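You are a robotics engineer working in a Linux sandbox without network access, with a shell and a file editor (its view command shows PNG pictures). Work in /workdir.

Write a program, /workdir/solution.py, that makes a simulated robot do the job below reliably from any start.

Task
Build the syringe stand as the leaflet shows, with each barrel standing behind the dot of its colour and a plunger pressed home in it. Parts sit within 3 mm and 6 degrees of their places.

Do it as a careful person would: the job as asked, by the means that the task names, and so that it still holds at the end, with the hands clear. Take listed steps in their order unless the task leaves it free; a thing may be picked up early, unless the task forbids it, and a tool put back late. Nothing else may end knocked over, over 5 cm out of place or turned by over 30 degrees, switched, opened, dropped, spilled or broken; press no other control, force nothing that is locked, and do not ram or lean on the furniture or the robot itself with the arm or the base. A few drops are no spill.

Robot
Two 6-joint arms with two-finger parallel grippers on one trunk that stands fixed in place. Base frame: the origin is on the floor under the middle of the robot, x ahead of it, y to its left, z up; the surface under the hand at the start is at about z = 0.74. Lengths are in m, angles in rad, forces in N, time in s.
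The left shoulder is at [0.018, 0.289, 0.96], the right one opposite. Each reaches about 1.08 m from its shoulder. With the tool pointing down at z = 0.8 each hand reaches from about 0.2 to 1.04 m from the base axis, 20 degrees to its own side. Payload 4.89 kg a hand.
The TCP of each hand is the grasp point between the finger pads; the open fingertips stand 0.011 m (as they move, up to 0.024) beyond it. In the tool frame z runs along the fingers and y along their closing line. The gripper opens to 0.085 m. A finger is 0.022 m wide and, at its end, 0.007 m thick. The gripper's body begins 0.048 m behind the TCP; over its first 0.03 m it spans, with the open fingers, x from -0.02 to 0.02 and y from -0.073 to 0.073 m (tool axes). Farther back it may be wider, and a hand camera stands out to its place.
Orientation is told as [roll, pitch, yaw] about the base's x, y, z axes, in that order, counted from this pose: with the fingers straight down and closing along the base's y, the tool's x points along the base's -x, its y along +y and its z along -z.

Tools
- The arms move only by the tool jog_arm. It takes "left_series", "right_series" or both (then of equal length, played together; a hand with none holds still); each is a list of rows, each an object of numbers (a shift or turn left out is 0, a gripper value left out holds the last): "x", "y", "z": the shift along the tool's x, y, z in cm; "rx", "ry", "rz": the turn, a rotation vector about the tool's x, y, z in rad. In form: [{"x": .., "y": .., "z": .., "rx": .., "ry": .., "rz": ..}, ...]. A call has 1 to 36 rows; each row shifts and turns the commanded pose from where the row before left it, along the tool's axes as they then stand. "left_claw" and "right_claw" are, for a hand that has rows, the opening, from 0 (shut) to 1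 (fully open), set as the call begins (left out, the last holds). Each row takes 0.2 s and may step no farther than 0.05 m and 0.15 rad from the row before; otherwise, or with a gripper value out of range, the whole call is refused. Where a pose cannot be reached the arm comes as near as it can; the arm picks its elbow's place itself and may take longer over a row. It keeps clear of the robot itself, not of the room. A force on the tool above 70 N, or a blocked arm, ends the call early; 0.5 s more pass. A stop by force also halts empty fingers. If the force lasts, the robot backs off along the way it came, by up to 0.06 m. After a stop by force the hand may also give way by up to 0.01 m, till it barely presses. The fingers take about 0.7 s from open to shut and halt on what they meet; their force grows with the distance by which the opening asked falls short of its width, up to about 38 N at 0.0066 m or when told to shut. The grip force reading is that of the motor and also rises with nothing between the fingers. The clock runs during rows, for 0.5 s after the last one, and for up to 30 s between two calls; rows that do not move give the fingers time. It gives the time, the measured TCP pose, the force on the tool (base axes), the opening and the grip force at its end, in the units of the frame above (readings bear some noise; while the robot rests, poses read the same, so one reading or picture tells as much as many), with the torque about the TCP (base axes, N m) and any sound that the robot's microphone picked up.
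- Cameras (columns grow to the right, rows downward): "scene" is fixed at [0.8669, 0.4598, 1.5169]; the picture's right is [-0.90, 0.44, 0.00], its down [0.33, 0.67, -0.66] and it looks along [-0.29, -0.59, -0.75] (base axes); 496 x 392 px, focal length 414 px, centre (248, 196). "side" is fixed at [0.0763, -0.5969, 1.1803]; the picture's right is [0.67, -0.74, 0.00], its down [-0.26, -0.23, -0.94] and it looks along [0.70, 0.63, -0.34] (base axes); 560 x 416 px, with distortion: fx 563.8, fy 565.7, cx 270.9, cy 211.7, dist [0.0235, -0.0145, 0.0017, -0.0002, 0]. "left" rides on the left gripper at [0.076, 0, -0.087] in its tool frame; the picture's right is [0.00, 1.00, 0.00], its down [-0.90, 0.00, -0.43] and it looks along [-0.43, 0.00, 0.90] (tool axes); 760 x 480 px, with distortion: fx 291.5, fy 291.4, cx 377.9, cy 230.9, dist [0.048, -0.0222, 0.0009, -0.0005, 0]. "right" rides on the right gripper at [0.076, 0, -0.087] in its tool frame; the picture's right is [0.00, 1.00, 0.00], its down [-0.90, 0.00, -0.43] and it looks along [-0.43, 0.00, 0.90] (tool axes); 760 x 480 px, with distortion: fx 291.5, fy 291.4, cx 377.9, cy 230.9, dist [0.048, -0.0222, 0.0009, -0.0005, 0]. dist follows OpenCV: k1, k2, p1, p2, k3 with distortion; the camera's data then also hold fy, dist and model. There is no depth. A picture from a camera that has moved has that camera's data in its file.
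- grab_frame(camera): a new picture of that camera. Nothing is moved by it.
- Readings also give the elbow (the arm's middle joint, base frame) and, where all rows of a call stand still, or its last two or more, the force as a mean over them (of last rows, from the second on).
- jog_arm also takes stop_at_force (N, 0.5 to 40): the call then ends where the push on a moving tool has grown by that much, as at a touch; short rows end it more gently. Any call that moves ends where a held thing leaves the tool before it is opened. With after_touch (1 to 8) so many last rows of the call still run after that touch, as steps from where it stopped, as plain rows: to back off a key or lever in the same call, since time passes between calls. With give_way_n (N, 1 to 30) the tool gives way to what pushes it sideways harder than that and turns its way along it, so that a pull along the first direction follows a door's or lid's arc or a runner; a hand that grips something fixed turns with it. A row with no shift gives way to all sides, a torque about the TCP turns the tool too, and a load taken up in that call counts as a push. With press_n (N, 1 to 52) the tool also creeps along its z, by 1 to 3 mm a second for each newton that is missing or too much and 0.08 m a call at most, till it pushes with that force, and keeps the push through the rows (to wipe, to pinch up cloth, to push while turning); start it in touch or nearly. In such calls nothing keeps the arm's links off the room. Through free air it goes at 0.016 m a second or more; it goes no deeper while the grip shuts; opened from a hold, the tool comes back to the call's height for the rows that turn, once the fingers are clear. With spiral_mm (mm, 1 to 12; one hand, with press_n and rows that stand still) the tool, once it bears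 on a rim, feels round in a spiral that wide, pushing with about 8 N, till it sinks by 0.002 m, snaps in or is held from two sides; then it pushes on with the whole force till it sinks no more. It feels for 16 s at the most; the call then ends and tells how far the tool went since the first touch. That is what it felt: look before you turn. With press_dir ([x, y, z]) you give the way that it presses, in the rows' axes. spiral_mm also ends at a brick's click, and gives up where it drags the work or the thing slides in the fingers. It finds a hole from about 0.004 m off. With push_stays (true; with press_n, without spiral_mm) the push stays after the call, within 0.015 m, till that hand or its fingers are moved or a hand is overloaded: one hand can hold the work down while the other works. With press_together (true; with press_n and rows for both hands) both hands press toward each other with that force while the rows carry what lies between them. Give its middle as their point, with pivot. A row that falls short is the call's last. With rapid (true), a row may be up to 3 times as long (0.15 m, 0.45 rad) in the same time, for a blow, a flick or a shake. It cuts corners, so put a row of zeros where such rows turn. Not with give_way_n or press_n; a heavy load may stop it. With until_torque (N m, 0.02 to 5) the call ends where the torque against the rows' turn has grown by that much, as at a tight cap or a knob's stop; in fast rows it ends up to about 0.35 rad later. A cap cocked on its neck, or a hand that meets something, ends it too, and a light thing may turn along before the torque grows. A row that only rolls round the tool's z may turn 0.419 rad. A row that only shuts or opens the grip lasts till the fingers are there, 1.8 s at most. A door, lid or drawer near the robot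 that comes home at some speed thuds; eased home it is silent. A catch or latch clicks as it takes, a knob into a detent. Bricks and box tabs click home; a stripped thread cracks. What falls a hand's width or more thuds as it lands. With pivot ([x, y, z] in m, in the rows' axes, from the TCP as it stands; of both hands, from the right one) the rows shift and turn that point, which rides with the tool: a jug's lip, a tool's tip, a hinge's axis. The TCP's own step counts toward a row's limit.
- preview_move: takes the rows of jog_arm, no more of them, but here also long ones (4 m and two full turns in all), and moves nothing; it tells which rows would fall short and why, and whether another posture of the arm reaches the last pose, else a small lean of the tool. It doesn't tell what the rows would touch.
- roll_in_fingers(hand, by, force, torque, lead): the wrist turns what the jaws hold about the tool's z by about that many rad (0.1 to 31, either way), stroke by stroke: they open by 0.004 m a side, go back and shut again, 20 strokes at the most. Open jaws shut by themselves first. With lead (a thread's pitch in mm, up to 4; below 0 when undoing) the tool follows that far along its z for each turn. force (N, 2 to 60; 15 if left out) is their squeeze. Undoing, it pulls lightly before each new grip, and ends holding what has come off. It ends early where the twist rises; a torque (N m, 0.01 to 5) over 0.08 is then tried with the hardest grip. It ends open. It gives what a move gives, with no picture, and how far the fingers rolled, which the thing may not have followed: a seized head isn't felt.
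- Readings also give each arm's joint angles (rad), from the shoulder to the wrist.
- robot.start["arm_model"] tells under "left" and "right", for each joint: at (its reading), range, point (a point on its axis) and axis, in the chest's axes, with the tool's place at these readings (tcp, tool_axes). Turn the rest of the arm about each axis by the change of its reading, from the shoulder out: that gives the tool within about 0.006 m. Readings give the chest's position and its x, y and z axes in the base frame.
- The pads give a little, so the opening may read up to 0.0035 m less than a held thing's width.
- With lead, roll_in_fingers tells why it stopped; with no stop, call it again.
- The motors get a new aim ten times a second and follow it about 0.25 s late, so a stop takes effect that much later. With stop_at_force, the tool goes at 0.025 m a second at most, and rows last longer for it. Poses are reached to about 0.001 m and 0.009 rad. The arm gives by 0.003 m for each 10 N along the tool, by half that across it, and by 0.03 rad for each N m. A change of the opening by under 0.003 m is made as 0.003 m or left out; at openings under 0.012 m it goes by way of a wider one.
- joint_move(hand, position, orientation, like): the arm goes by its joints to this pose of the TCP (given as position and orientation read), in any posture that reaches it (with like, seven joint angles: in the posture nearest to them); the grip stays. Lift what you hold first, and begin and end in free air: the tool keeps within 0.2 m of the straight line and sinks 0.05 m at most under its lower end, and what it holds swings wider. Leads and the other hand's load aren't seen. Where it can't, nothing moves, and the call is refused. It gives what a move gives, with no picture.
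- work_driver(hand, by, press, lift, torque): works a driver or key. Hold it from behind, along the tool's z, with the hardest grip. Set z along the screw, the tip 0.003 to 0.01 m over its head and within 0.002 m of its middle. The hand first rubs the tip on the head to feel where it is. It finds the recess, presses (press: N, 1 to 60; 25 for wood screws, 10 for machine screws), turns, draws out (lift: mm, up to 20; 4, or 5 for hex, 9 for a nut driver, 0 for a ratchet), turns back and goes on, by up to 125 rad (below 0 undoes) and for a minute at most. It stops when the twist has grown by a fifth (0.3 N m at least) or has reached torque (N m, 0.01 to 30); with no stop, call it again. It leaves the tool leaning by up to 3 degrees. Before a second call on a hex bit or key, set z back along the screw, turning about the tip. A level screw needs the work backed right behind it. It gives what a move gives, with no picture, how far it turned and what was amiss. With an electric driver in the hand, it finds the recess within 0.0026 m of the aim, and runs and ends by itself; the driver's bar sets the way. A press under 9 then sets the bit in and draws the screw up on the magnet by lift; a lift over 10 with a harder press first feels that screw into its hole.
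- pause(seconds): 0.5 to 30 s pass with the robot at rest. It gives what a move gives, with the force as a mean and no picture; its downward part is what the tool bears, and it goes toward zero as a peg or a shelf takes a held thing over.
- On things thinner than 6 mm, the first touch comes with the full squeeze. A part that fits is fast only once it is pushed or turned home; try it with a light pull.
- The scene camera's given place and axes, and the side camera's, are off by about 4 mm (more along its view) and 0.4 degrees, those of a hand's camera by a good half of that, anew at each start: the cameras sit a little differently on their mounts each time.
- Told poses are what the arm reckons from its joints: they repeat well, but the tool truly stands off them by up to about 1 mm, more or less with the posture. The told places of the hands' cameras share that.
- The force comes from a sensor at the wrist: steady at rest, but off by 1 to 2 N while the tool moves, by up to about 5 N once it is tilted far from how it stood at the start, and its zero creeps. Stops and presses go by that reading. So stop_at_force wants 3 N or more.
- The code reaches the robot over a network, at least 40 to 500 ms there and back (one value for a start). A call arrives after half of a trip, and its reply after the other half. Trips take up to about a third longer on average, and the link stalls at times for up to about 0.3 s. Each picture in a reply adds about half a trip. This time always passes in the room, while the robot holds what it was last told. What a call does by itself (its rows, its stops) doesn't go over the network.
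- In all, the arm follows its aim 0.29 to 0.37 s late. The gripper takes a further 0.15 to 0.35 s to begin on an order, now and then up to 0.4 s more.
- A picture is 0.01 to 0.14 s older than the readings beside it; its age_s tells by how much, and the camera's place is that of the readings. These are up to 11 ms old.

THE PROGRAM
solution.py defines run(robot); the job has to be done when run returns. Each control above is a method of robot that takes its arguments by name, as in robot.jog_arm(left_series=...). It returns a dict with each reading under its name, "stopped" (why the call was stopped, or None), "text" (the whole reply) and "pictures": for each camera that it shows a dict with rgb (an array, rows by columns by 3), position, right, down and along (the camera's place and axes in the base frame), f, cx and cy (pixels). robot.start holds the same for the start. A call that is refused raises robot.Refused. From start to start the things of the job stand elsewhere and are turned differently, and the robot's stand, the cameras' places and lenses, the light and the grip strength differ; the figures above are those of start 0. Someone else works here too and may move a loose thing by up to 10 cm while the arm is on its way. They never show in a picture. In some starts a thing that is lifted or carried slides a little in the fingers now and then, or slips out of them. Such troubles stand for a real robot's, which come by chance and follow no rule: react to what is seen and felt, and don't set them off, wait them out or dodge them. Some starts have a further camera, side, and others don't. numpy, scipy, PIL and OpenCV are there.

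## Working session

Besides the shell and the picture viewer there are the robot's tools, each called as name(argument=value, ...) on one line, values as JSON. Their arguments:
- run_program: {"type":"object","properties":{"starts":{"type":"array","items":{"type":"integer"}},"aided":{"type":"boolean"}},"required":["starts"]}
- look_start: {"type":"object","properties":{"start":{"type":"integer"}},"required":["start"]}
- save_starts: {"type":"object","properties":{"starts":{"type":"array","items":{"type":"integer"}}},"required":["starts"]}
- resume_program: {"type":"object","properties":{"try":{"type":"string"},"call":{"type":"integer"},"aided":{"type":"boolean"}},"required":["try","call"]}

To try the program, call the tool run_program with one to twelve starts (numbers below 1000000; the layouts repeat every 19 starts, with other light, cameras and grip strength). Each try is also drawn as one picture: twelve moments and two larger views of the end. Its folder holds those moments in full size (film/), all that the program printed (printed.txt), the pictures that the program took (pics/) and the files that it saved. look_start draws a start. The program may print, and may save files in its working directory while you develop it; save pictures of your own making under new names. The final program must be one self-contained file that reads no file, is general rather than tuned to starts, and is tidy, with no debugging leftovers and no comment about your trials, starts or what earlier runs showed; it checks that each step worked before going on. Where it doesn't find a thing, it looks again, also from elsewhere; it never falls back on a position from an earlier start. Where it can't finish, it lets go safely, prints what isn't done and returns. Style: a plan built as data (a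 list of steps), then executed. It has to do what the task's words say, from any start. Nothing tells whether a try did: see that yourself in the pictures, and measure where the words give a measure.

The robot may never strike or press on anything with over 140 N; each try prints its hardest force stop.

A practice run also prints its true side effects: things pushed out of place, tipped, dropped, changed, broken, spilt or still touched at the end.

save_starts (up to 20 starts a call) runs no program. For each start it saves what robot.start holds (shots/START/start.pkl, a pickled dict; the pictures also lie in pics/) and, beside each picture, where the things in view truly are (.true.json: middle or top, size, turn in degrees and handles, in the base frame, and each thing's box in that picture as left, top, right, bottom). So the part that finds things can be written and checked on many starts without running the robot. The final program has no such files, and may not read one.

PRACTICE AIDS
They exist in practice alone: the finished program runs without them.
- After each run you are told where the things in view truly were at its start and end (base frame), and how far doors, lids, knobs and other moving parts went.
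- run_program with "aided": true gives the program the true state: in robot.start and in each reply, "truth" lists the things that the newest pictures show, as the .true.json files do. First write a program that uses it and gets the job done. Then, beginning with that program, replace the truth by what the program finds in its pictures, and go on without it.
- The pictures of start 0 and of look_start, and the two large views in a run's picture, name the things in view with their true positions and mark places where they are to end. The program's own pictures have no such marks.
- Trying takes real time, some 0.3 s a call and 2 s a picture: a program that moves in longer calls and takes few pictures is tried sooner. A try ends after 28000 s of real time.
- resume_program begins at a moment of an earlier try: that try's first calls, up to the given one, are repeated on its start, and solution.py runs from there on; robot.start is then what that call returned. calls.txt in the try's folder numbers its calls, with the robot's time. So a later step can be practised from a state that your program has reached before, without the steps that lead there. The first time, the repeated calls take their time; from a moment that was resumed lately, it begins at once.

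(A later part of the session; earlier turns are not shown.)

```bash
cd /workdir/dev/src; cat -n 45_fit.py; cat -n 50_search.py
```

```text
     1	# ---------------------------------------------------------------------------------------------------- fitting edges
     2	
     3	RODS = ("post", "barrel", "plunger")
     4	CLEAR_EDGE = 0.08                   # change of colour per pixel, as a share of the brightness
     5	MODEL_ERROR = 0.0004
     6	MOUNT_SPREAD = np.array([0.003] * 3 + [0.3 * DEG] * 3)
     7	
     8	
     9	def circle(centre, radius, across):
    10	    turns = np.linspace(0, 2 * np.pi, max(12, int((radius + across) / 0.0006)), endpoint=False)
    11	    cos, sin = np.cos(turns), np.sin(turns)
    12	    return np.c_[radius * cos, across * sin, 0 * cos] + centre, np.c_[-radius * sin, across * cos, 0 * cos]
    13	
    14	
    15	def line(start, end, step):
    16	    count = max(1, int(np.linalg.norm(end - start) / step))
    17	    return start + np.outer((np.arange(count) + 0.5) / count, end - start), np.tile(end - start, (count, 1))
    18	
    19	
    20	@lru_cache(None)
    21	def creases(kind):
    22	    """Points on the fixed edges of a thing, and their directions. Edges that lie in the table's shade are left out."""
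    23	    edges = [circle((x, y, z), radius, radius) for x, y, z, radius in RINGS.get(kind, ())]
    24	    for solid in SOLIDS[kind]:
    25	        a, b, c = solid.half
    26	        if solid.round:
    27	            edges += [circle(carry(solid.pose, (0, 0, z)), a * k, b * k) for z, k in ((-c, 1), (c, solid.flare))]
    28	            continue
    29	        corners = carry(solid.pose, np.array(list(itertools.product((-a, a), (-b, b), (-c, c)))))
    30	        for first, second in itertools.combinations(range(8), 2):
    31	            start, end = corners[first], corners[second]
    32	            shaded = kind in ("base", "block", "rest") and max(start[2], end[2]) < 0.001
    33	            if first ^ second in (1, 2, 4) and np.linalg.norm(end - start) > 0.007 and not shaded:
    34	                edges.append(line(start, end, 0.012 if kind == "leaflet" else 0.004))
    35	    return tuple(np.vstack(column) for column in zip(*edges))
    36	
    37	
    38	def outline(thing, eye):
    39	    """The edges that the thing shows to the eye, were nothing in the way. Of round parts only the silhouette counts."""
    40	    local_eye, edges = carry(inverse(thing.pose), eye), [creases(thing.kind)]
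    41	    for solid in SOLIDS[thing.kind]:
    42	        radius, _, half = solid.half
    43	        if solid.round and half > 0.002:
    44	            for side in (-1, 1):
    45	                turn = np.arctan2(local_eye[1], local_eye[0]) + side * np.arccos(min(1, radius / np.hypot(*local_eye[:2])))
    46	                out = radius * np.array([np.cos(turn), np.sin(turn), 0])
    47	                edges.append(line(*carry(solid.pose, [out - half * UP, out * solid.flare + half * UP]), 0.003))
    48	    points, directions = (np.vstack(column) for column in zip(*edges))
    49	    if thing.kind in RODS:
    50	        across = np.cross(points - local_eye, directions)
    51	        across *= 0.0008 / np.linalg.norm(across, axis=1, keepdims=True)
    52	        free = [np.isinf(first_hit(local_eye, points + k * across - local_eye, SOLIDS[thing.kind])) for k in (-1, 1)]
    53	        points, directions = points[free[0] | free[1]], directions[free[0] | free[1]]
    54	    return carry(thing.pose, points), directions @ thing.pose[:3, :3].T
    55	
    56	
    57	def edge_samples(view, group, scene, offsets):
    58	    """For the visible edge points of a group of things: the points, how their pixels move across the edge when they
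    59	    move in space, and the change of colour at these offsets (pixels) across the edge."""
    60	    points, directions = (np.vstack(column) for column in zip(*(outline(thing, view.eye) for thing in group)))
    61	    seen = view.sees(points, solids_of(scene))
    62	    points, directions = points[seen], directions[seen]
    63	    pixels = view.project(points)
    64	    motion = np.stack([view.project(points + 1e-5 * axis) - pixels for axis in np.eye(3)], axis=2) / 1e-5
    65	    along = np.einsum("npk,nk->np", motion, directions)
    66	    along /= np.linalg.norm(along, axis=1, keepdims=True) + 1e-12
    67	    across = along[:, ::-1] * (-1, 1)
    68	    spots = pixels[:, None] + np.r_[offsets[0] - [1, 0.5], offsets, offsets[-1] + [0.5, 1]][:, None] * across[:, None]
    69	    colours = sum(look_up(view.rgb, spots + k * along[:, None]) for k in (-1, 0, 1)) / 3
    70	    change = np.linalg.norm(colours[:, 4:] - colours[:, :-4], axis=2) / 2
    71	    brightness = colours.mean(axis=2)
    72	    return points, np.einsum("np,npk->nk", across, motion), change, change / (brightness[:, 2:-2] + 25)
    73	
    74	
    75	def leverage(points, slopes, pivot):
    76	    """How far the edge pixels move for each of the six motions about the pivot."""
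    77	    return np.hstack([slopes @ pivot[:3, :3], np.cross(points - pivot[:3, 3], slopes) @ pivot[:3, :3]])
    78	
    79	
    80	def nearest_edges(change, contrast, offsets):
    81	    """The offset and the contrast of the edge that each point most likely belongs to."""
    82	    peak = (change[:, 1:-1] >= change[:, :-2]) & (change[:, 1:-1] > change[:, 2:])
    83	    merit = peak * np.minimum(contrast[:, 1:-1], 2 * CLEAR_EDGE) * np.exp(-(offsets[1:-1] / offsets[-1]) ** 2)
    84	    rows, best = np.arange(len(change)), merit.argmax(axis=1) + 1
    85	    before, at, after = (change[rows, best + k] for k in (-1, 0, 1))
    86	    fine = np.clip((after - before) / (2 * (2 * at - before - after) + 1e-9), -0.5, 0.5)
    87	    return offsets[best] + 0.5 * fine, contrast[rows, best] * peak.any(axis=1)
    88	
    89	
    90	def fit(views, group, scene, pivot, spread, calibrate=False, strict=False):
    91	    """Moves the first thing of the group, with all that rides on it, until the group's edges lie on those of the
    92	    pictures. The spread tells how far it may be off in each motion about the pivot. With calibrate the camera's seat
    93	    on the hand is fitted too. Gives the share of the edges that were found; with strict, that of the lengthwise or
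    94	    the crosswise ones, whichever is less."""
    95	    thing, hand, first_pose = group[0], views[0].hand, group[0].pose
    96	    spread = np.r_[spread, MOUNT_SPREAD] if calibrate else np.array(spread)
    97	    moved, chance = np.zeros(len(spread)), np.random.default_rng(0)
    98	    for reach, scatter in ((20, 1.0), (8, 0.3), (3.5, 0), (2.5, 0), (2, 0), (2, 0)):
    99	        offsets = np.arange(-reach, reach + 0.1, 0.5)
   100	        samples = [edge_samples(view, group, scene, offsets) for view in views]
   101	        here = pivot @ nudge(moved[:6])
   102	        lever = np.vstack([np.hstack([leverage(points, slopes, here), -leverage(points, slopes, view.pose)])
   103	                           for view, (points, slopes, _, _) in zip(views, samples)])[:, :len(spread)] * spread
   104	        slopes, change, contrast = (np.vstack([sample[k] for sample in samples]) for k in (1, 2, 3))
   105	        if len(lever) < 12:
   106	            return 0.0
   107	        prior = moved / np.maximum(spread, 1e-12)
   108	        if scatter:
   109	            trials = chance.normal(size=(3000, len(spread))) * scatter * chance.uniform(0, 1.3, (3000, 1))
   110	            merit = cv2.GaussianBlur(np.float32(np.minimum(contrast / CLEAR_EDGE, 1.5)), (0, 0), 3 * scatter + 1, sigmaY=0.01)
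   111	            columns = np.clip(np.rint(2 * (trials @ lever.T + reach)), 0, len(offsets) - 1).astype(int)
   112	            scores = merit[np.arange(len(lever)), columns].mean(axis=1) - 0.003 * ((trials + prior) ** 2).sum(axis=1)
   113	            step = trials[scores.argmax()]
   114	        else:
   115	            found, clearness = nearest_edges(change, contrast, offsets)
   116	            step, tolerance = np.zeros(len(spread)), np.hypot(0.9, MODEL_ERROR * np.linalg.norm(slopes, axis=1))
   117	            for _ in range(5):
   118	                outlying = 1 + ((found - lever @ step) / (0.25 * reach * tolerance)) ** 2
   119	                weighted = lever.T * (np.minimum(clearness / CLEAR_EDGE, 1) / outlying / tolerance) ** 2
   120	                step = np.linalg.solve(weighted @ lever + np.eye(len(spread)), weighted @ found - prior)
   121	        moved += step * spread
   122	        thing.put(pivot @ nudge(moved[:6]) @ inverse(pivot) @ first_pose, thing.holder)
   123	        if calibrate:
   124	            hand.mount_error = nudge(moved[6:])
   125	    matched = (np.abs(found - lever @ step) < tolerance) & (clearness > CLEAR_EDGE / 2)
   126	    if thing.kind in RODS or not strict:
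   127	        return matched.mean()
   128	    weights = (slopes @ thing.pose[:3, :2] / tolerance[:, None]) ** 2
   129	    return (matched @ weights / (weights.sum(axis=0) + 5 * weights.max())).min()
   130	
   131	
     1	# ---------------------------------------------------------------------------------------------------- searching by colour
     2	
     3	FOUND = 0.25                        # the least merit of a thing that is truly there
     4	CELL = 0.003
     5	GROUND = np.dstack(np.meshgrid(np.arange(0.3, 1.2, CELL), np.arange(-0.78, 0.78, CELL)))
     6	# What a standing thing shows from above: the length, width and height of that face.
     7	FACES = {"base": (0.26, 0.085, SLAB), "block": (0.095, 0.145, SLAB), "leaflet": (0.42, 0.03, 0.0),
     8	         "rest": (0.254, 0.034, REST_HEIGHT + 0.010)}
     9	# The coloured length of a loose part: points along it, its half width, and the height of its middle in the part's frame.
    10	SPINES = {"post": (np.linspace(-0.026, 0.026, 7), 0.009, 0.0305), "barrel": (np.linspace(-0.039, 0.039, 9), 0.0085, 0.072),
    11	          "plunger": (np.linspace(-0.046, 0.046, 9), 0.0065, 0.050),
    12	          "rail": (np.array([-0.122, -0.092, -0.046, 0, 0.046, 0.092, 0.122]), 0.017, 0.005)}
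    13	LYING_HEIGHT = {"post": 0.0088, "barrel": 0.009, "plunger": 0.008, "rail": 0.005}     # of that middle
    14	BEYOND = {"post": 0.012, "barrel": 0.018, "plunger": 0.012, "rail": 0.013}          # from the last point to bare ground
    15	LOOKS_LIKE = {"post": ("post", "rail", "base"), "rail": ("post", "base"), "barrel": (), "plunger": ("plunger", "block")}
    16	
    17	
    18	def table_tone(view):
    19	    """Most of what lies before the robot is bare table."""
    20	    points = grid(spaced(0.55, 0.9, 0.01), spaced(-0.4, 0.4, 0.01), [TABLE])
    21	    return np.median(look_up(view.tones, view.project(points[view.sees(points, [])])), axis=0)
    22	
    23	
    24	def colour_picture(view, colour, without, lids=()):
    25	    """Where the picture shows the colour, leaving out the robot and some things; and what is left of the picture."""
    26	    pixels = np.dstack(np.meshgrid(*map(np.arange, view.size)))
    27	    covered = np.float32(view.depths(solids_of(without) + view.robot_solids, 0.002) < view.depths(lids))
    28	    left = np.float32(view.inside(pixels) & (look_up(covered, pixels / 4) == 0))
    29	    return left * view.likeness(colour, pixels), left
    30	
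    31	
    32	def loose_picture(view, part, known):
    33	    """Where a loose part may show. Known things of a like colour are left out, but for the tops that it may lie on."""
    34	    alike = [thing for thing in known if thing.kind in LOOKS_LIKE[part.kind] + ("leaflet",)]
    35	    lids = [Solid(raised(thing.pose, SLAB + 0.003), SOLIDS[thing.kind][0].half * (0.95, 0.95, 0.01))
    36	            for thing in alike if thing.kind in ("base", "block")]
    37	    picture = colour_picture(view, part.tone, alike, lids)[0] * (view.streaks() if part.kind == "plunger" else 1)
    38	    return cv2.GaussianBlur(picture, (0, 0), 2)
    39	
    40	
    41	def ground_map(views, colour, height, known):
    42	    """A map from above of where the pictures show the colour at this height, leaving out the known things."""
    43	    points = np.dstack([GROUND, np.full(GROUND.shape[:2], TABLE + height)])
    44	    total, count = sum(np.array([look_up(image, view.project(points)) for image in colour_picture(view, colour, known)])
    45	                       for view in views)
    46	    return total / np.maximum(count, 1)
    47	
    48	
    49	def within(distance, point):
    50	    """The cells of the map that lie so near to the point."""
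    51	    return np.uint8(np.linalg.norm(GROUND - point[:2], axis=2) < distance)
    52	
    53	
    54	def table_top(views):
    55	    """The cells of the map that lie on the table."""
    56	    bare = cv2.morphologyEx(np.uint8(ground_map(views, "table", 0, []) > 0.6), cv2.MORPH_OPEN, np.ones((5, 5)))
    57	    outlines = cv2.findContours(bare, cv2.RETR_EXTERNAL, cv2.CHAIN_APPROX_SIMPLE)[0]
    58	    return cv2.fillConvexPoly(0 * bare, cv2.convexHull(max(outlines, key=cv2.contourArea)), 1)
    59	
    60	
    61	def face_template(kind, yaw):
    62	    """Counts the colour inside a rectangle for it, and the colour in a rim round it against it."""
    63	    length, width, _ = FACES[kind]
    64	    reach = np.ceil(np.hypot(length + 0.024, width + 0.024) / 2 / CELL)
    65	    x, y = np.meshgrid(*[np.arange(-reach, reach + 1) * CELL] * 2)
    66	    along, across = x * np.cos(yaw) + y * np.sin(yaw), x * np.sin(yaw) - y * np.cos(yaw)
    67	    beyond = np.maximum(abs(along) - length / 2, abs(across) - width / 2)
    68	    inner = np.clip(0.5 - beyond / CELL, 0, 1)
    69	    rim = np.clip(0.5 - (beyond - 0.012) / CELL, 0, 1) - inner
    70	    if kind == "leaflet":           # it rises from this strip and hides what is behind
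    71	        rim = 3 * rim * (across < 0)
    72	    return np.float32(inner / inner.sum() - rim / max(rim.sum(), inner.sum()))
    73	
    74	
    75	def likely_poses(views, thing, known, area):
    76	    """The few poses at which a thing that stands on the table may be, each also turned by a half turn."""
    77	    length, width, height = FACES[thing.kind]
    78	    ground = cv2.morphologyEx(ground_map(views, thing.tone, height, known), cv2.MORPH_CLOSE, np.ones((7, 7)))
    79	    yaws = np.arange(0, np.pi, 0.012 / max(length, width))
    80	    scores = np.array([cv2.filter2D(ground, -1, face_template(thing.kind, yaw), borderType=cv2.BORDER_CONSTANT) for yaw in yaws])
    81	    best, poses = scores.max(axis=0) * area, []
    82	    while len(poses) < 6 and best.max() > 0.15:
    83	        row, column = np.unravel_index(best.argmax(), best.shape)
    84	        for yaw in yaws[scores[:, row, column].argmax()] + np.array([0, np.pi]):
    85	            poses.append(level(*GROUND[row, column], TABLE, yaw) @ frame((0, -width / 2 * (thing.kind == "leaflet"), 0)))
    86	        best *= 1 - within(length / 3, GROUND[row, column])
    87	    return poses
    88	
    89	
    90	def likely_lines(views, part, known, area):
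    91	    """The lines at which a loose part's colour stands out most over the area, as (contrast, middle, direction): one
    92	    that lies flat on the table, and one that rests on a known thing. Random lines are drawn, and the best bred on."""
    93	    spine, radius, _ = SPINES[part.kind]
    94	    pictures = [loose_picture(view, part, known) for view in views]
    95	    depths = [view.depths(solids_of(known) + view.robot_solids) for view in views]
    96	    props = KDTree(np.vstack([carry(thing.pose, skin(thing.kind)) for thing in known if thing.kind != "leaflet"]))
    97	    chance, count, places = np.random.default_rng(0), 40000, GROUND[area > 0]
    98	
    99	    def colour(points):
   100	        return np.array([look_up(picture, view.project(at)) for view, picture, at in zip(views, pictures, points)])
   101	
   102	    def pooled(values, points):
   103	        """The mean over the pictures that could show each point; where those are few, it counts for less."""
   104	        seen = np.array([view.inside(pixels := view.project(points))
   105	                         * (look_up(depth, pixels / 4) > (points - view.eye) @ view.pose[:3, 2] - radius)
   106	                         for view, depth in zip(views, depths)])
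   107	        return (values * seen).mean(axis=0) / (0.4 + 0.6 * seen.mean(axis=0))
   108	
   109	    def possible(points, free):
   110	        """Which rows of points have their middle over the area, lie above the table and, if free, have a prop."""
   111	        propped = props.query(points[:, ::2], distance_upper_bound=0.06)[0].min(axis=1) < radius + 0.015 if free else 1
   112	        return (points[..., 2].min(axis=1) > TABLE + 0.003) * look_up(area, (points.mean(axis=1)[:, :2] - GROUND[0, 0]) / CELL) * propped
   113	
   114	    def merit(middles, directions, free):
   115	        points = middles[:, None] + spine[:, None] * directions[:, None]
   116	        flanks = np.array([np.cross(directions, middles - view.eye) for view in views])[:, :, None]
   117	        flanks *= (radius + 0.008) / np.linalg.norm(flanks, axis=3, keepdims=True)
   118	        contrast = colour([points] * len(views)) - (colour(points + flanks) + colour(points - flanks)) / 2
   119	        ends = colour([middles[:, None] + np.outer((-1, 1), spine[-1] + BEYOND[part.kind]) * directions[:, None]] * len(views))
   120	        contrast = pooled(contrast, points).mean(axis=1) - 0.25 * ends.mean(axis=(0, 2))
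   121	        return contrast * possible(points, free) - 0.3 * (middles[:, 2] - TABLE)
   122	
   123	    for free in (0, 1):
   124	        heights = TABLE + LYING_HEIGHT[part.kind] + free * chance.exponential(0.02, count)
   125	        middles = np.c_[places[chance.integers(len(places), size=count)], heights]
   126	        near = props.query(middles, distance_upper_bound=0.15)[0] < spine[-1] + radius + 0.015 if free else 1
   127	        middles = middles[(near * pooled(colour([middles] * len(views)), middles)).argsort()[-300:]]
   128	        directions = 0 * middles
   129	        for shift, turn in ((0.008, 1.0), (0.006, 0.2), (0.004, 0.1), (0.002, 0.05), (0.001, 0.02)):
   130	            middles, directions = (np.repeat(old, 6000 // len(old), axis=0) for old in (middles, directions))
   131	            steps = chance.normal(size=(2, *middles.shape)) * (1, 1, free)
   132	            steps[1, :, 2] *= chance.random(len(middles)) ** 2
   133	            middles, directions = middles + shift * steps[0], directions + turn * steps[1]
   134	            directions /= np.linalg.norm(directions, axis=1, keepdims=True)
   135	            merits = merit(middles, directions, free)
   136	            best = merits.argsort()[-60:]
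   137	            middles, directions = middles[best], directions[best]
   138	        yield merits.max(), middles[-1], directions[-1]
   139	
   140	
   141	def line_frame(middle, direction):
   142	    """A frame whose x axis runs along a line and whose y axis is level."""
   143	    across = np.cross(UP, direction) / np.linalg.norm(direction[:2])
   144	    return frame(middle, np.column_stack([direction, across, np.cross(direction, across)]))
   145	
   146	
   147	def fit_loose(views, part, scene, middle, direction):
   148	    """The best merit and place of a loose part that lies about along a line. It has to lie level on the table or to
   149	    touch another thing."""
   150	    flat, best = direction[2] == 0, (0.0, part.place)
   151	    lying = frame(axes=np.eye(3) if part.kind == "rail" else np.roll(np.eye(3), 1, axis=0))
   152	    senses = (1, -1) if part.kind in ("barrel", "plunger") else (1,)
   153	    rolls = (0, 25, -25, 55, -55, 90) if part.kind == "rail" and not flat else (0,)
   154	    for slide, roll, sense in itertools.product((0, -0.012, 0.012), rolls, senses):
   155	        pivot = line_frame(middle, sense * direction) @ nudge([slide, 0, 0, roll * DEG, 0, 0])
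   156	        part.put(pivot @ lying @ frame(-SPINES[part.kind][2] * UP), None)
   157	        for shift, turn in ((0.004, 4 * DEG), (0.0015, 2 * DEG)):
   158	            spin = {"barrel": 4, "rail": 1}.get(part.kind, 0) * turn
   159	            spread = (shift, shift, 0.0007 if flat else shift, spin, 0.7 * DEG if flat else turn, turn)
   160	            quality = fit(views, [part], scene, pivot, spread, strict=True)
   161	        low, inclined = lowest(part.pose, SOLIDS[part.kind]) - TABLE, abs((part.pose @ inverse(lying))[2, 0]) > 4 * DEG
   162	        rests = low > -0.006 and (low < 0.003 and not inclined or any(touch(part, other) for other in scene if other is not part))
   163	        merit = quality * shows(views, part, scene) ** 0.4 * (1 if flat else 0.92 if rests else 0.6)
   164	        best = max(best, (merit, part.place), key=lambda entry: entry[0])
   165	        if best[0] > 0.78:
   166	            break
   167	    return best
   168	
   169	
   170	def colour_share(views, colour, points, scene):
   171	    """How well the colour shows at those of the points that are in sight."""
   172	    solids = solids_of(scene)
   173	    shares = np.concatenate([view.likeness(colour, view.project(points))[view.sees(points, solids)] for view in views])
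   174	    return shares.sum() / (len(shares) + 1)
   175	
   176	
   177	def grid(xs, ys, zs):
   178	    return np.array(list(itertools.product(xs, ys, zs)))
   179	
   180	
   181	@lru_cache(None)
   182	def patches(kind):
   183	    """Points on a thing at which its own colour shows."""
   184	    if kind in RODS:
   185	        low, high = {"post": (0.004, 0.057), "barrel": (0.032, 0.103), "plunger": (0.012, 0.074)}[kind]
   186	        top = {"barrel": grid((-0.0135, -0.0115, 0.0115, 0.0135), [0], [0.1153]),
   187	               "plunger": grid((-0.003, 0, 0.003), (-0.002, 0.002), [0.1008])}.get(kind, [])
   188	        return np.array([*grid([0], [0], spaced(low, high, 0.004)), *top])
   189	    if kind == "leaflet":
   190	        return carry(SOLIDS[kind][0].pose, grid(spaced(-0.2, 0.2, 0.02), [-0.002], (-0.138, 0.138)))
   191	    if kind == "rest":
   192	        return patches("rail") + REST_HEIGHT * UP
   193	    a, b, c = SOLIDS[kind][0].half
   194	    if kind == "block":
   195	        return grid((-0.041, -0.009, 0.009, 0.041), (-0.066, -0.04, -0.02, 0.027, 0.066), [SLAB])
   196	    return grid(spaced(0.005 - a, a - 0.005, 0.015), (0.0045 - b, b - 0.0045), [2 * c])
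   197	
   198	
   199	def hiding(thing, scene):
   200	    """The things that may hide this one's patches."""
   201	    return [other for other in scene if other.tone != thing.tone or apart(other.pose, thing.pose) > 0.015]
   202	
   203	
   204	def shows(views, thing, scene, colour=""):
   205	    """How well the thing's colour shows where the thing is thought to be."""
   206	    return colour_share(views, colour or thing.tone, carry(thing.pose, patches(thing.kind)), hiding(thing, scene))
   207	
   208	
   209	def in_sight(view, thing, scene):
   210	    return view.sees(carry(thing.pose, patches(thing.kind)), solids_of(hiding(thing, scene))).mean() > 0.3
   211	
   212	
   213	def covers_bore(views, plunger, scene):
   214	    """Whether the mouth of the plunger's barrel shows grey in all pictures from above, and not the barrel's own hue."""
   215	    points = carry(plunger.holder.pose, grid((-0.002, 0, 0.002), (-0.002, 0, 0.002), [LENGTH["barrel"] + 0.0005]))
   216	    solids = solids_of(scene, but=plunger)
   217	    grey, hue = (np.array(TONES[colour][0][:2]) for colour in ("plunger", plunger.holder.colour))
   218	    for view in (view for view in views if view.eye[2] - points[0, 2] > 0.4 * np.linalg.norm(view.eye - points[0])):
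   219	        tones = (look_up(view.tones, view.project(points)) - view.hand.table_tone)[view.sees(points, solids), :2]
   220	        if len(tones) > 4 and np.median((tones - grey) @ (hue - grey)) > 0.55 * np.sum((hue - grey) ** 2):
   221	            return False
   222	    return True
   223	
   224	
   225	def dot_colours(views, base, scene):
   226	    """For each barrel hole and each colour, how well that colour shows in the hole's dot."""
   227	    dots = [carry(base.pose, grid((x - 0.002, x + 0.002), (DOT_ROW - 0.002, DOT_ROW + 0.002), [SLAB])) for x in BARREL_HOLES]
   228	    return np.array([[colour_share(views, colour, dot, scene) for colour in COLOURS] for dot in dots])
   229	
   230	
   231	def best_match(table):
   232	    """The colour for each row of the table, each colour used once, and the worst agreement."""
   233	    order = max(itertools.permutations(range(4)), key=lambda order: table[range(4), order].sum())
   234	    return [COLOURS[k] for k in order], table[range(4), order].min()
   235	
   236	
   237	def on_table(millimetres, degrees):
   238	    """The spread of a thing that stands on a level top."""
   239	    return np.array([millimetres / 1000, millimetres / 1000, 0.001, 0, 0, degrees * DEG])
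   240	
   241	
   242	def search(views, group, known, area, facing=(0, 0)):
   243	    """Puts the first thing of the group, which stands on the table, where the pictures show it best, if they do.
   244	    Its y axis does not point against the facing."""
   245	    thing, scene, found = group[0], group + known, [(FOUND, group[0].place)]
   246	    for pose in likely_poses(views, thing, known, area):
   247	        if pose[:2, 1] @ facing >= 0:
   248	            thing.place = pose
   249	            fit(views, group, scene, thing.pose, on_table(12, 5))
   250	            merit = fit(views, group, scene, thing.pose, on_table(4, 2), strict=True) * shows(views, thing, scene)
   251	            if thing.kind == "base":
   252	                merit *= 0.5 + 0.5 * dot_colours(views, thing, scene).max(axis=1).mean()
   253	            found.append((merit, thing.place))
   254	    merit, thing.place = max(found, key=lambda entry: entry[0])
   255	    return merit > FOUND
   256	
   257	
```

```bash
cd /workdir/dev/src; cat -n 60_hand.py; cat -n 90_plan.py; cat ../hooks.py
```

```text
     1	# ---------------------------------------------------------------------------------------------------- moving a hand
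     2	
     3	class Setback(Exception):
     4	    """Something did not go as planned; the work is taken up again from what is then seen."""
     5	
     6	
     7	class Hand:
     8	    """One arm with its gripper and camera. The rows of a call count from the commanded pose, so that is tracked."""
     9	
    10	    def __init__(self, robot, side, readings):
    11	        self.robot, self.side, self.readings = robot, side, readings
    12	        self.sign = 1 if side == "left" else -1
    13	        self.arm = Arm(robot.start["arm_model"][side], np.array(robot.start["chest position"]))
    14	        self.arm_error, self.mount_error = np.zeros(3), np.eye(4)
    15	        self.pose = self.aim = self.told_pose()
    16	        self.mount = inverse(self.pose) @ camera_pose(robot.start["pictures"][side])
    17	        self.middle = 0.0           # where the fingers meet along the tool's y, as the camera sees it
    18	        self.other = self.load = self.table_tone = None
    19	        self.sounds, self.slipped = [], False
    20	
    21	    def told_pose(self):
    22	        return tool_pose(self.arm_error + self.readings[self.side + "_position"], self.readings[self.side + "_orientation"])
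    23	
    24	    def correct(self, by):
    25	        """Counts all poses of this arm as shifted from now on."""
    26	        self.arm_error, self.pose, self.aim = self.arm_error + by, shifted(self.pose, by), shifted(self.aim, by)
    27	
    28	    @property
    29	    def opening(self):
    30	        return self.readings[self.side + "_opening"]
    31	
    32	    @property
    33	    def holds_load(self):
    34	        return self.opening > 0.65 * GRIP_WIDTH[self.load.kind] and not self.slipped
    35	
    36	    @property
    37	    def load_solids(self):
    38	        return placed_solids(self.load.kind, self.load.place) if self.load else []
    39	
    40	    def rods(self, pose):
    41	        """The whole arm at this tool pose as (start, end, radius), for the other hand to keep away from."""
    42	        return self.arm.posture(pose)[1] + [(pose[:3, 3], backed(pose, self.arm.tool)[:3, 3], 0.07)]
    43	
    44	    def solids(self, pose):
    45	        """What the other hand's camera may see of this arm."""
    46	        neck = [(backed(pose, 0.095)[:3, 3], backed(pose, self.arm.tool + 0.05)[:3, 3], 0.045),
    47	                (*carry(pose, [(0.03, 0, -0.115), (0.1, 0, -0.095)]), 0.02)]
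    48	        return gripper_solids(pose, self.opening) + [rod_solid(*rod) for rod in neck + self.arm.posture(pose)[1]]
    49	
    50	    def look(self):
    51	        picture = self.robot.grab_frame(camera=self.side)["pictures"][self.side]
    52	        self.pose = shifted(camera_pose(picture), self.arm_error) @ inverse(self.mount)
    53	        view = View(picture, self, gripper_solids(self.pose, self.opening) + self.other.solids(self.other.pose))
    54	        if self.table_tone is None:
    55	            self.table_tone = table_tone(view)
    56	        return view
    57	
    58	    def follow(self, poses, opening=None, **options):
    59	        """Plays one row for each pose; tells why the motion was stopped, if it was."""
    60	        if opening is not None:
    61	            options[self.side + "_claw"] = float(np.clip(opening / FULL_OPENING, 0, 1))
    62	        for first in range(0, len(poses), 36):
    63	            way = [self.aim] + poses[first:first + 36]
    64	            steps = [inverse(a) @ b for a, b in zip(way, way[1:])]
    65	            rows = [dict(zip(("x", "y", "z", "rx", "ry", "rz"),
    66	                             [*map(float, step[:3, 3] * 100), *map(float, Rotation.from_matrix(step[:3, :3]).as_rotvec())]))
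    67	                    for step in steps]
    68	            try:
    69	                reply = self.robot.jog_arm(**{self.side + "_series": rows}, **options)
    70	            except self.robot.Refused as refusal:
    71	                raise Setback(f"a move of the {self.side} hand was refused: {refusal}") from refusal
    72	            self.readings.update(reply)
    73	            self.sounds.append(str(reply.get("heard")))
    74	            self.pose, stopped = self.told_pose(), reply["stopped"] or ""
    75	            self.aim = self.pose if "measured one" in stopped else nearest_on_way(way, self.pose) if stopped else way[-1]
    76	            self.slipped = "left the tool" in stopped
    77	            if self.load and not self.holds_load:
    78	                raise Setback(f"the {self.load.name} has slipped out")
    79	            if stopped:
    80	                return stopped
    81	        return None
    82	
    83	    def move(self, *goals, last=-UP, step=0.04, **options):
    84	        """Goes through free air. The arm lands most exactly after short rows, so the way ends in such along `last`."""
    85	        for _ in range(2):
    86	            way = [self.aim]
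    87	            for goal in (*goals[:-1], shifted(goals[-1], -0.006 * last)):
    88	                way += between(way[-1], goal, step, 0.14) + [goal]
    89	            stopped = self.follow(way[1:-1] + between(way[-1], goals[-1], 0.003, 0.14) + [goals[-1]], **options)
    90	            distance, turn = apart(self.pose, self.aim), turn_between(self.pose, self.aim)
    91	            self.aim, goals = frame(self.pose[:3, 3], (self.pose if turn > 0.012 else self.aim)[:3, :3]), goals[-1:]
    92	            if stopped or distance > 0.02:
    93	                break
    94	            if distance < 0.004 and turn < 0.03:
    95	                return
    96	        raise Setback(f"the {self.side} hand did not get where it should: {stopped or 'it fell short'}")
    97	
    98	    def feel(self, *goals, force, step=0.004):
    99	        """Goes on until the push has grown by the force; tells whether it has."""
   100	        return bool(self.follow(along([self.aim, *goals], step, 0.05), stop_at_force=force))
   101	
   102	    def feel_round(self, force):
   103	        """Presses what it holds downward and circles until it sinks into its hole."""
   104	        self.follow([self.aim] * 3, press_n=force, spiral_mm=2, press_dir=[float(k) for k in -self.aim[2, :3]])
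   105	        self.aim = self.pose
   106	
   107	    def jaws(self, opening):
   108	        """Sets the opening and waits until the fingers are at rest."""
   109	        self.follow([self.aim] * 4, opening)
   110	        for _ in range(3):
   111	            if abs(self.opening - opening) < 0.003 or self.readings[self.side + "_gripper_force"] > 12:
   112	                break
   113	            self.follow([self.aim] * 2, opening)
   114	
   115	
   116	def nearest_on_way(way, pose):
   117	    """After a stop the commanded pose lies on the way, as far along as the tool got."""
   118	    nearest = min([way[0]] + along(way, 0.0005, 0.01), key=lambda p: apart(p, pose) + 0.05 * turn_between(p, pose))
   119	    return nearest if apart(nearest, pose) < 0.003 and turn_between(nearest, pose) < 0.03 else pose
   120	
   121	
     1	# ---------------------------------------------------------------------------------------------------- the plan
     2	
     3	MOST_SETBACKS = 8                   # at any one step
     4	MOST_IN_ALL = 40
     5	
     6	
     7	def make_plan(builder):
     8	    """The steps in the leaflet's order. Parts that stand in front in their block are taken first."""
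     9	    def right_to_left(holes):
    10	        return sorted(holes, key=lambda x: carry(builder.base.pose, (x, 0, 0))[1])
    11	
    12	    posts = sorted(builder.all("post"), key=lambda post: post.pose[1, 3])
    13	    posts = [Step("build_in", post, hole) for post, hole in zip(posts, right_to_left(POST_HOLES))]
    14	    rail = Step("build_in", builder.all("rail")[0], after=tuple(posts))
    15	    barrels = sorted(builder.all("barrel"), key=lambda barrel: barrel.place[1, 3])
    16	    barrels = {builder.holes[barrel.colour]: Step("build_in", barrel, builder.holes[barrel.colour], (rail,)) for barrel in barrels}
    17	    plungers = sorted(builder.all("plunger"), key=lambda plunger: (plunger.holder.pose[1, 3], plunger.place[1, 3]))
    18	    holes = np.array(right_to_left(BARREL_HOLES))[[1, 0, 2, 3]]
    19	    plungers = [Step("build_in", plunger, hole, (barrels[hole],)) for plunger, hole in zip(plungers, holes)]
    20	
    21	    def truing():
    22	        return [Step("inspect", builder.base, after=(rail,))] + [Step("square", s.part, s.hole, (s,)) for s in barrels.values()]
    23	
    24	    return [*posts, rail, *barrels.values(), *truing(), *plungers, *(Step("press", s.part, s.hole, (s,)) for s in plungers), *truing()]
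    25	
    26	
    27	def next_step(plan, hands):
    28	    """The first step that can be done. Among its like, one whose part is in a hand or that has failed less comes first."""
    29	    ready = [step for step in plan if not step.done and step.setbacks < MOST_SETBACKS and all(s.done for s in step.after)]
    30	    alike = itertools.takewhile(lambda step: (step.action, step.part.kind) == (ready[0].action, ready[0].part.kind), ready)
    31	    return min(alike, key=lambda step: (step.part.holder not in hands, step.setbacks // 2), default=None)
    32	
    33	
    34	def reopen(plan, builder):
    35	    """Steps whose part is out of its place have to be done again, and so has all that follows from them."""
    36	    for step in plan:
    37	        if step.action == "build_in" and (step.part in builder.lost or step.part.stand is not builder.base):
    38	            step.done = False
    39	        step.done &= all(other.done for other in step.after)
    40	
    41	
    42	def attempt(what, action, *arguments):
    43	    """Tells whether the action worked. A fit that breaks down on a useless picture is a setback like any other."""
    44	    try:
    45	        action(*arguments)
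    46	    except (Setback, ValueError) as setback:
    47	        print(f"Setback while trying to {what}: {setback}.")
    48	        return False
    49	    return True
    50	
    51	
    52	def execute(plan, builder):
    53	    """Does the steps; after a setback it looks round and takes up whatever is not done."""
    54	    while (step := next_step(plan, builder.hands)) and sum(step.setbacks for step in plan) < MOST_IN_ALL:
    55	        step.done = attempt(step, getattr(builder, step.action), step)
    56	        if not step.done:
    57	            step.setbacks += 1
    58	            any(attempt("look round", builder.recover) for _ in range(3))
    59	            reopen(plan, builder)
    60	    for step in plan:
    61	        if step.part.holder in builder.hands:
    62	            attempt(f"lay down the {step.part.name}", builder.lay_down, step.part.holder, step)
    63	
    64	
    65	def run(robot):
    66	    builder = Builder(robot)
    67	    if not any(attempt("find the parts", builder.survey) for _ in range(4)):
    68	        print("Nothing is done: the parts were not found.")
    69	        return
    70	    plan = make_plan(builder)
    71	    execute(plan, builder)
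    72	    attempt("take the hands away", builder.get_clear)
    73	    undone = dict.fromkeys(str(step) for step in plan if not step.done)
    74	    print("Not done: " + ", ".join(undone) + "." if undone else "The stand is built.")


# ======================================================================== dev hooks
import pickle, time, traceback, functools
NAMES={'base':'syringe stand base','block':'drying block','rail':'stand rail','post':'stand post','barrel':'syringe barrel','plunger':'syringe plunger','rest':'rail rest'}
class D: shots=[]; truth={}; log=open('log.txt','w'); job=None; step=''; where=[]; now=0; calls=0; fits=[]; mute=0
def L(*a): print('%6.1f %3d'%(D.now,D.calls),*a,file=D.log,flush=True)
def mid(t): return carry(t.pose,(0,0,{'base':.018,'block':.018,'rest':.006}.get(t.kind,LENGTH.get(t.kind,0)/2)))
def true_of(t):
    m=[u for u in D.truth.get('now',[]) if u['name']==NAMES.get(t.kind)]
    return min(m,key=lambda u:np.linalg.norm(u['centre']-mid(t))) if m else None
def err(t):
    u=true_of(t)
    if u is None: return ''
    e=mid(t)-u['centre']; s='err %5.1f %5.1f %5.1f'%tuple(e*1e3)
    b=D.job.base
    if t.kind in PARTS and b is not None and true_of(b) is not None and np.linalg.norm(mid(t)-mid(b))<.3: s+=' rel %5.1f %5.1f %5.1f'%tuple((e-mid(b)+true_of(b)['centre'])*1e3)
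    if t.kind in('base','block','rail','barrel'): s+=' dyaw %.1f'%(wrap(yaw_of(t.pose)-u['yaw']*DEG,np.pi)/DEG)
    if t.kind in PARTS: s+=' lean %.1f/%s'%(lean_of(t.pose)/DEG,u['tilt'])
    return s
class Spy:
    def __init__(s,r): s.r=r; s.start=r.start; s.Refused=r.Refused
    def __getattr__(s,k):
        f=getattr(s.r,k)
        def g(**kw):
            rep=f(**kw); D.calls+=1; D.now=rep.get('time',D.now) or D.now
            if k=='grab_frame' and 'truth' in rep:
                D.truth[kw['camera']]=(D.calls,rep['truth'])
                D.truth['now']=list({(u['name'],tuple(u['centre'])):u for side in('left','right') if side in D.truth and D.truth[side][0]>=D.calls-1 for u in D.truth[side][1]}.values())
            if rep.get('stopped') or rep.get('heard'):
                side='left' if 'left_series' in kw else 'right'
                L('      *',str(rep.get('stopped'))[15:].replace('the force on the tool changed by as much as was asked','F').replace("; the commanded pose now lies on the row's line, as far along as the tool got",'')[:90],rep.get('heard') or '',rep.get(side+'_force'),rep.get(side+'_position'))
            return rep
        return g
def wrapm(cls,name,after=None,before=None):
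    f=getattr(cls,name)
    @functools.wraps(f)
    def g(self,*a,**k):
        if before: before(self,*a,**k)
        D.where.append(name)
        try:
            r=f(self,*a,**k)
        except Setback as e:
            if not getattr(e,'told',0): e.told=1; L('!!!!',name,e,'fits',np.round(D.fits[-3:],2))
            raise
        finally: D.where.pop()
        if after: after(self,r,*a,**k)
        return r
    setattr(cls,name,g)
_fit=fit
def fit(*a,**k):
    q=_fit(*a,**k); D.fits.append(q); return q
_shows=shows
def shows(*a,**k):
    q=_shows(*a,**k); D.fits.append(q); return q
def qs(): return 'q %.2f c %.2f'%tuple(D.fits[-2:])
def shot(h,v):
    th=D.job.things
    D.shots.append(dict(tag='/'.join(D.where),step=D.step,side=h.side,call=D.calls,pic=D.pic,tool=h.pose,opening=h.opening,other=(h.other.pose,h.other.opening),truth=D.truth.get(h.side,(0,[]))[1],time=D.now,
        mount_error=h.mount_error,arm_error=h.arm_error,table_tone=h.table_tone,anchor=D.job.anchor,solids=[(s.pose,s.half,s.round) for s in v.robot_solids],
        things=[(t.kind,t.colour,t.pose,th.index(t.holder) if isinstance(t.holder,Thing) else (t.holder.side if t.holder else None)) for t in th]))
_vi=View.__init__
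def vi(self,picture,*a): D.pic=picture; _vi(self,picture,*a)
View.__init__=vi
wrapm(Hand,'look',lambda h,v:shot(h,v))
def ang(p): return '%.3f %.3f %.3f'%tuple(p[:3,3])+' r%.0f t%.0f h%.0f'%tuple(tool_angles(p)/DEG*(1,-1,1))
wrapm(Workplace,'survey',lambda s,r:[L('  ',t.name,err(t)) for t in s.all('base','block','rest','leaflet')])
wrapm(Workplace,'calibrate',lambda s,r,h:L('  calib',h.side,np.round(D.fits[-7:],2),np.round(h.mount_error[:3,3]*1e3,1),err(s.base)))
wrapm(Workplace,'measure',lambda s,r,v,t,*a,**k:L('    track',''.join(x.hand.side[0] for x in v),t.name,qs(),err(t),'skew %.1f'%(s.skew(t)/DEG) if t.kind=='barrel' and t.holder is s.base else '','' if r else 'MISSING'))
wrapm(Workplace,'track')
_cb=covers_bore
def covers_bore(*a):
    r=_cb(*a); L('    bore',r); return r
def ml(s,r,h,v):
    L('    load',len(D.fits)-D.n0,'q',np.round(np.array(D.fits[D.n0:]).reshape(-1,3)[:4,1:].ravel(),2),'moved %.1f %.1f'%(apart(D.p0,h.load.pose)*1e3,turn_between(D.p0,h.load.pose)/DEG),err(h.load),'op',h.opening,'mid %.1f'%(h.middle*1e3))
def mlb(s,h,v): D.n0=len(D.fits); D.p0=h.load.pose
wrapm(Workplace,'measure_load',ml,mlb)
wrapm(Workplace,'watch',lambda s,r,h,*a:L('    watch',ang(h.other.aim)))
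wrapm(Workplace,'seek',lambda s,r,v,p:L('  sought',p.name,'LOST' if p in s.lost else err(p),np.round(p.middle,3),np.round(D.fits[-6:],2)))
for n in('first_views','views','travel','stand_off','overview','close_views'): wrapm(Workplace,n)
wrapm(Builder,'take_hold',lambda s,r,h,p,g,*a:L('  fetched op',h.opening),lambda s,h,p,g,*a:L('  fetch',h.side,ang(p.pose@g),'ahead %.1f'%(1e3*np.linalg.norm(g[:2,3])/max(np.linalg.norm(g[:2,2]),1e-3))))
wrapm(Builder,'insert',lambda s,r,h,st,a:L('  insert',r,ang(h.pose),'height %.1f'%((st.part.pose[2,3]-s.seat(st)[2,3])*1e3)))
_ll=likely_lines
def likely_lines(*a):
    r=list(_ll(*a)); L('    lines',*['%.2f %s %s'%(c,np.round(m,3),np.round(d,2)) for c,m,d in r]); return r
_fl=fit_loose
def fit_loose(*a):
    r=_fl(*a); L('    loose %.2f'%r[0]); return r
_cp=choose_push
def choose_push(*a):
    r=_cp(*a); L('    push',np.round(a[2].middle,3),*([r[0].side,ang(r[1]),np.round(r[2],3)] if r[0] else [])); return r
wrapm(Hand,'feel_round',None,lambda h,f:L('    spiral'))
def stepb(s,st): D.step=str(st); L('==',st,st.hole)
for n in ('build_in','square','press','inspect'):
    if hasattr(Builder,n): wrapm(Builder,n,None,stepb)
for n in ('bring','line_up','let_go','recover','lay_down','take_stock','push_free'):
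    if hasattr(Builder,n): wrapm(Builder,n,None,(lambda n:lambda s,*a,**k:L('  '+n))(n))
D.setbacks=0; D.most=7
_attempt=attempt
def attempt(*a):
    r=_attempt(*a); D.setbacks+=not r
    if D.setbacks>D.most: raise RuntimeError('too many setbacks')
    return r
_init=Builder.__init__
def init(self,robot): D.job=self; _init(self,robot)
Builder.__init__=init
_run=run
def verdict(robot):
    T={}
    for c in('scene','left','right'):
        for u in robot.grab_frame(camera=c).get('truth',[]): T[u['name'],tuple(u['centre'])]=u
    T=list(T.values()); B=[u for u in T if u['name']==NAMES['base']]
    if not B: return
    b=level(*B[0]['centre'][:2],TABLE,B[0]['yaw']*DEG); out=[]; ok=True
    for kind,holes in(('post',POST_HOLES),('rail',(0,)),('barrel',BARREL_HOLES),('plunger',BARREL_HOLES)):
        for x in holes:
            c=carry(b,(x,HOLE_ROW,SEATED[kind]+LENGTH[kind]/2)); m=[u for u in T if u['name']==NAMES[kind]]
            if not m: out.append('?'); continue
            u=min(m,key=lambda u:np.linalg.norm(u['centre']-c)); d=np.linalg.norm(u['centre']-c)*1e3; y=wrap(u['yaw']*DEG-yaw_of(b),np.pi)/DEG if kind in('rail','barrel') else 0
            ok&=bool(d<3 and abs(y)<6 and min(u['tilt'],180-u['tilt'])<6); out.append('%s%.1f'%(kind[:2],d)+('/%.0f'%y if kind=='barrel' else ''))
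    print('VERDICT',ok,' '.join(out)); L('VERDICT',ok,' '.join(out))
def run(robot):
    robot=Spy(robot)
    try: _run(robot)
    except Exception as e:
        open('trace.txt','w').write(traceback.format_exc()); L('CRASH',repr(e)[:200]); print('CRASH',D.step,repr(e)[:200])
    finally:
        for s in D.shots: s['pic']=dict(s['pic'])
        pickle.dump(D.shots,open('shots.pkl','wb')); verdict(robot); L('cpu %.0f'%time.process_time())
```

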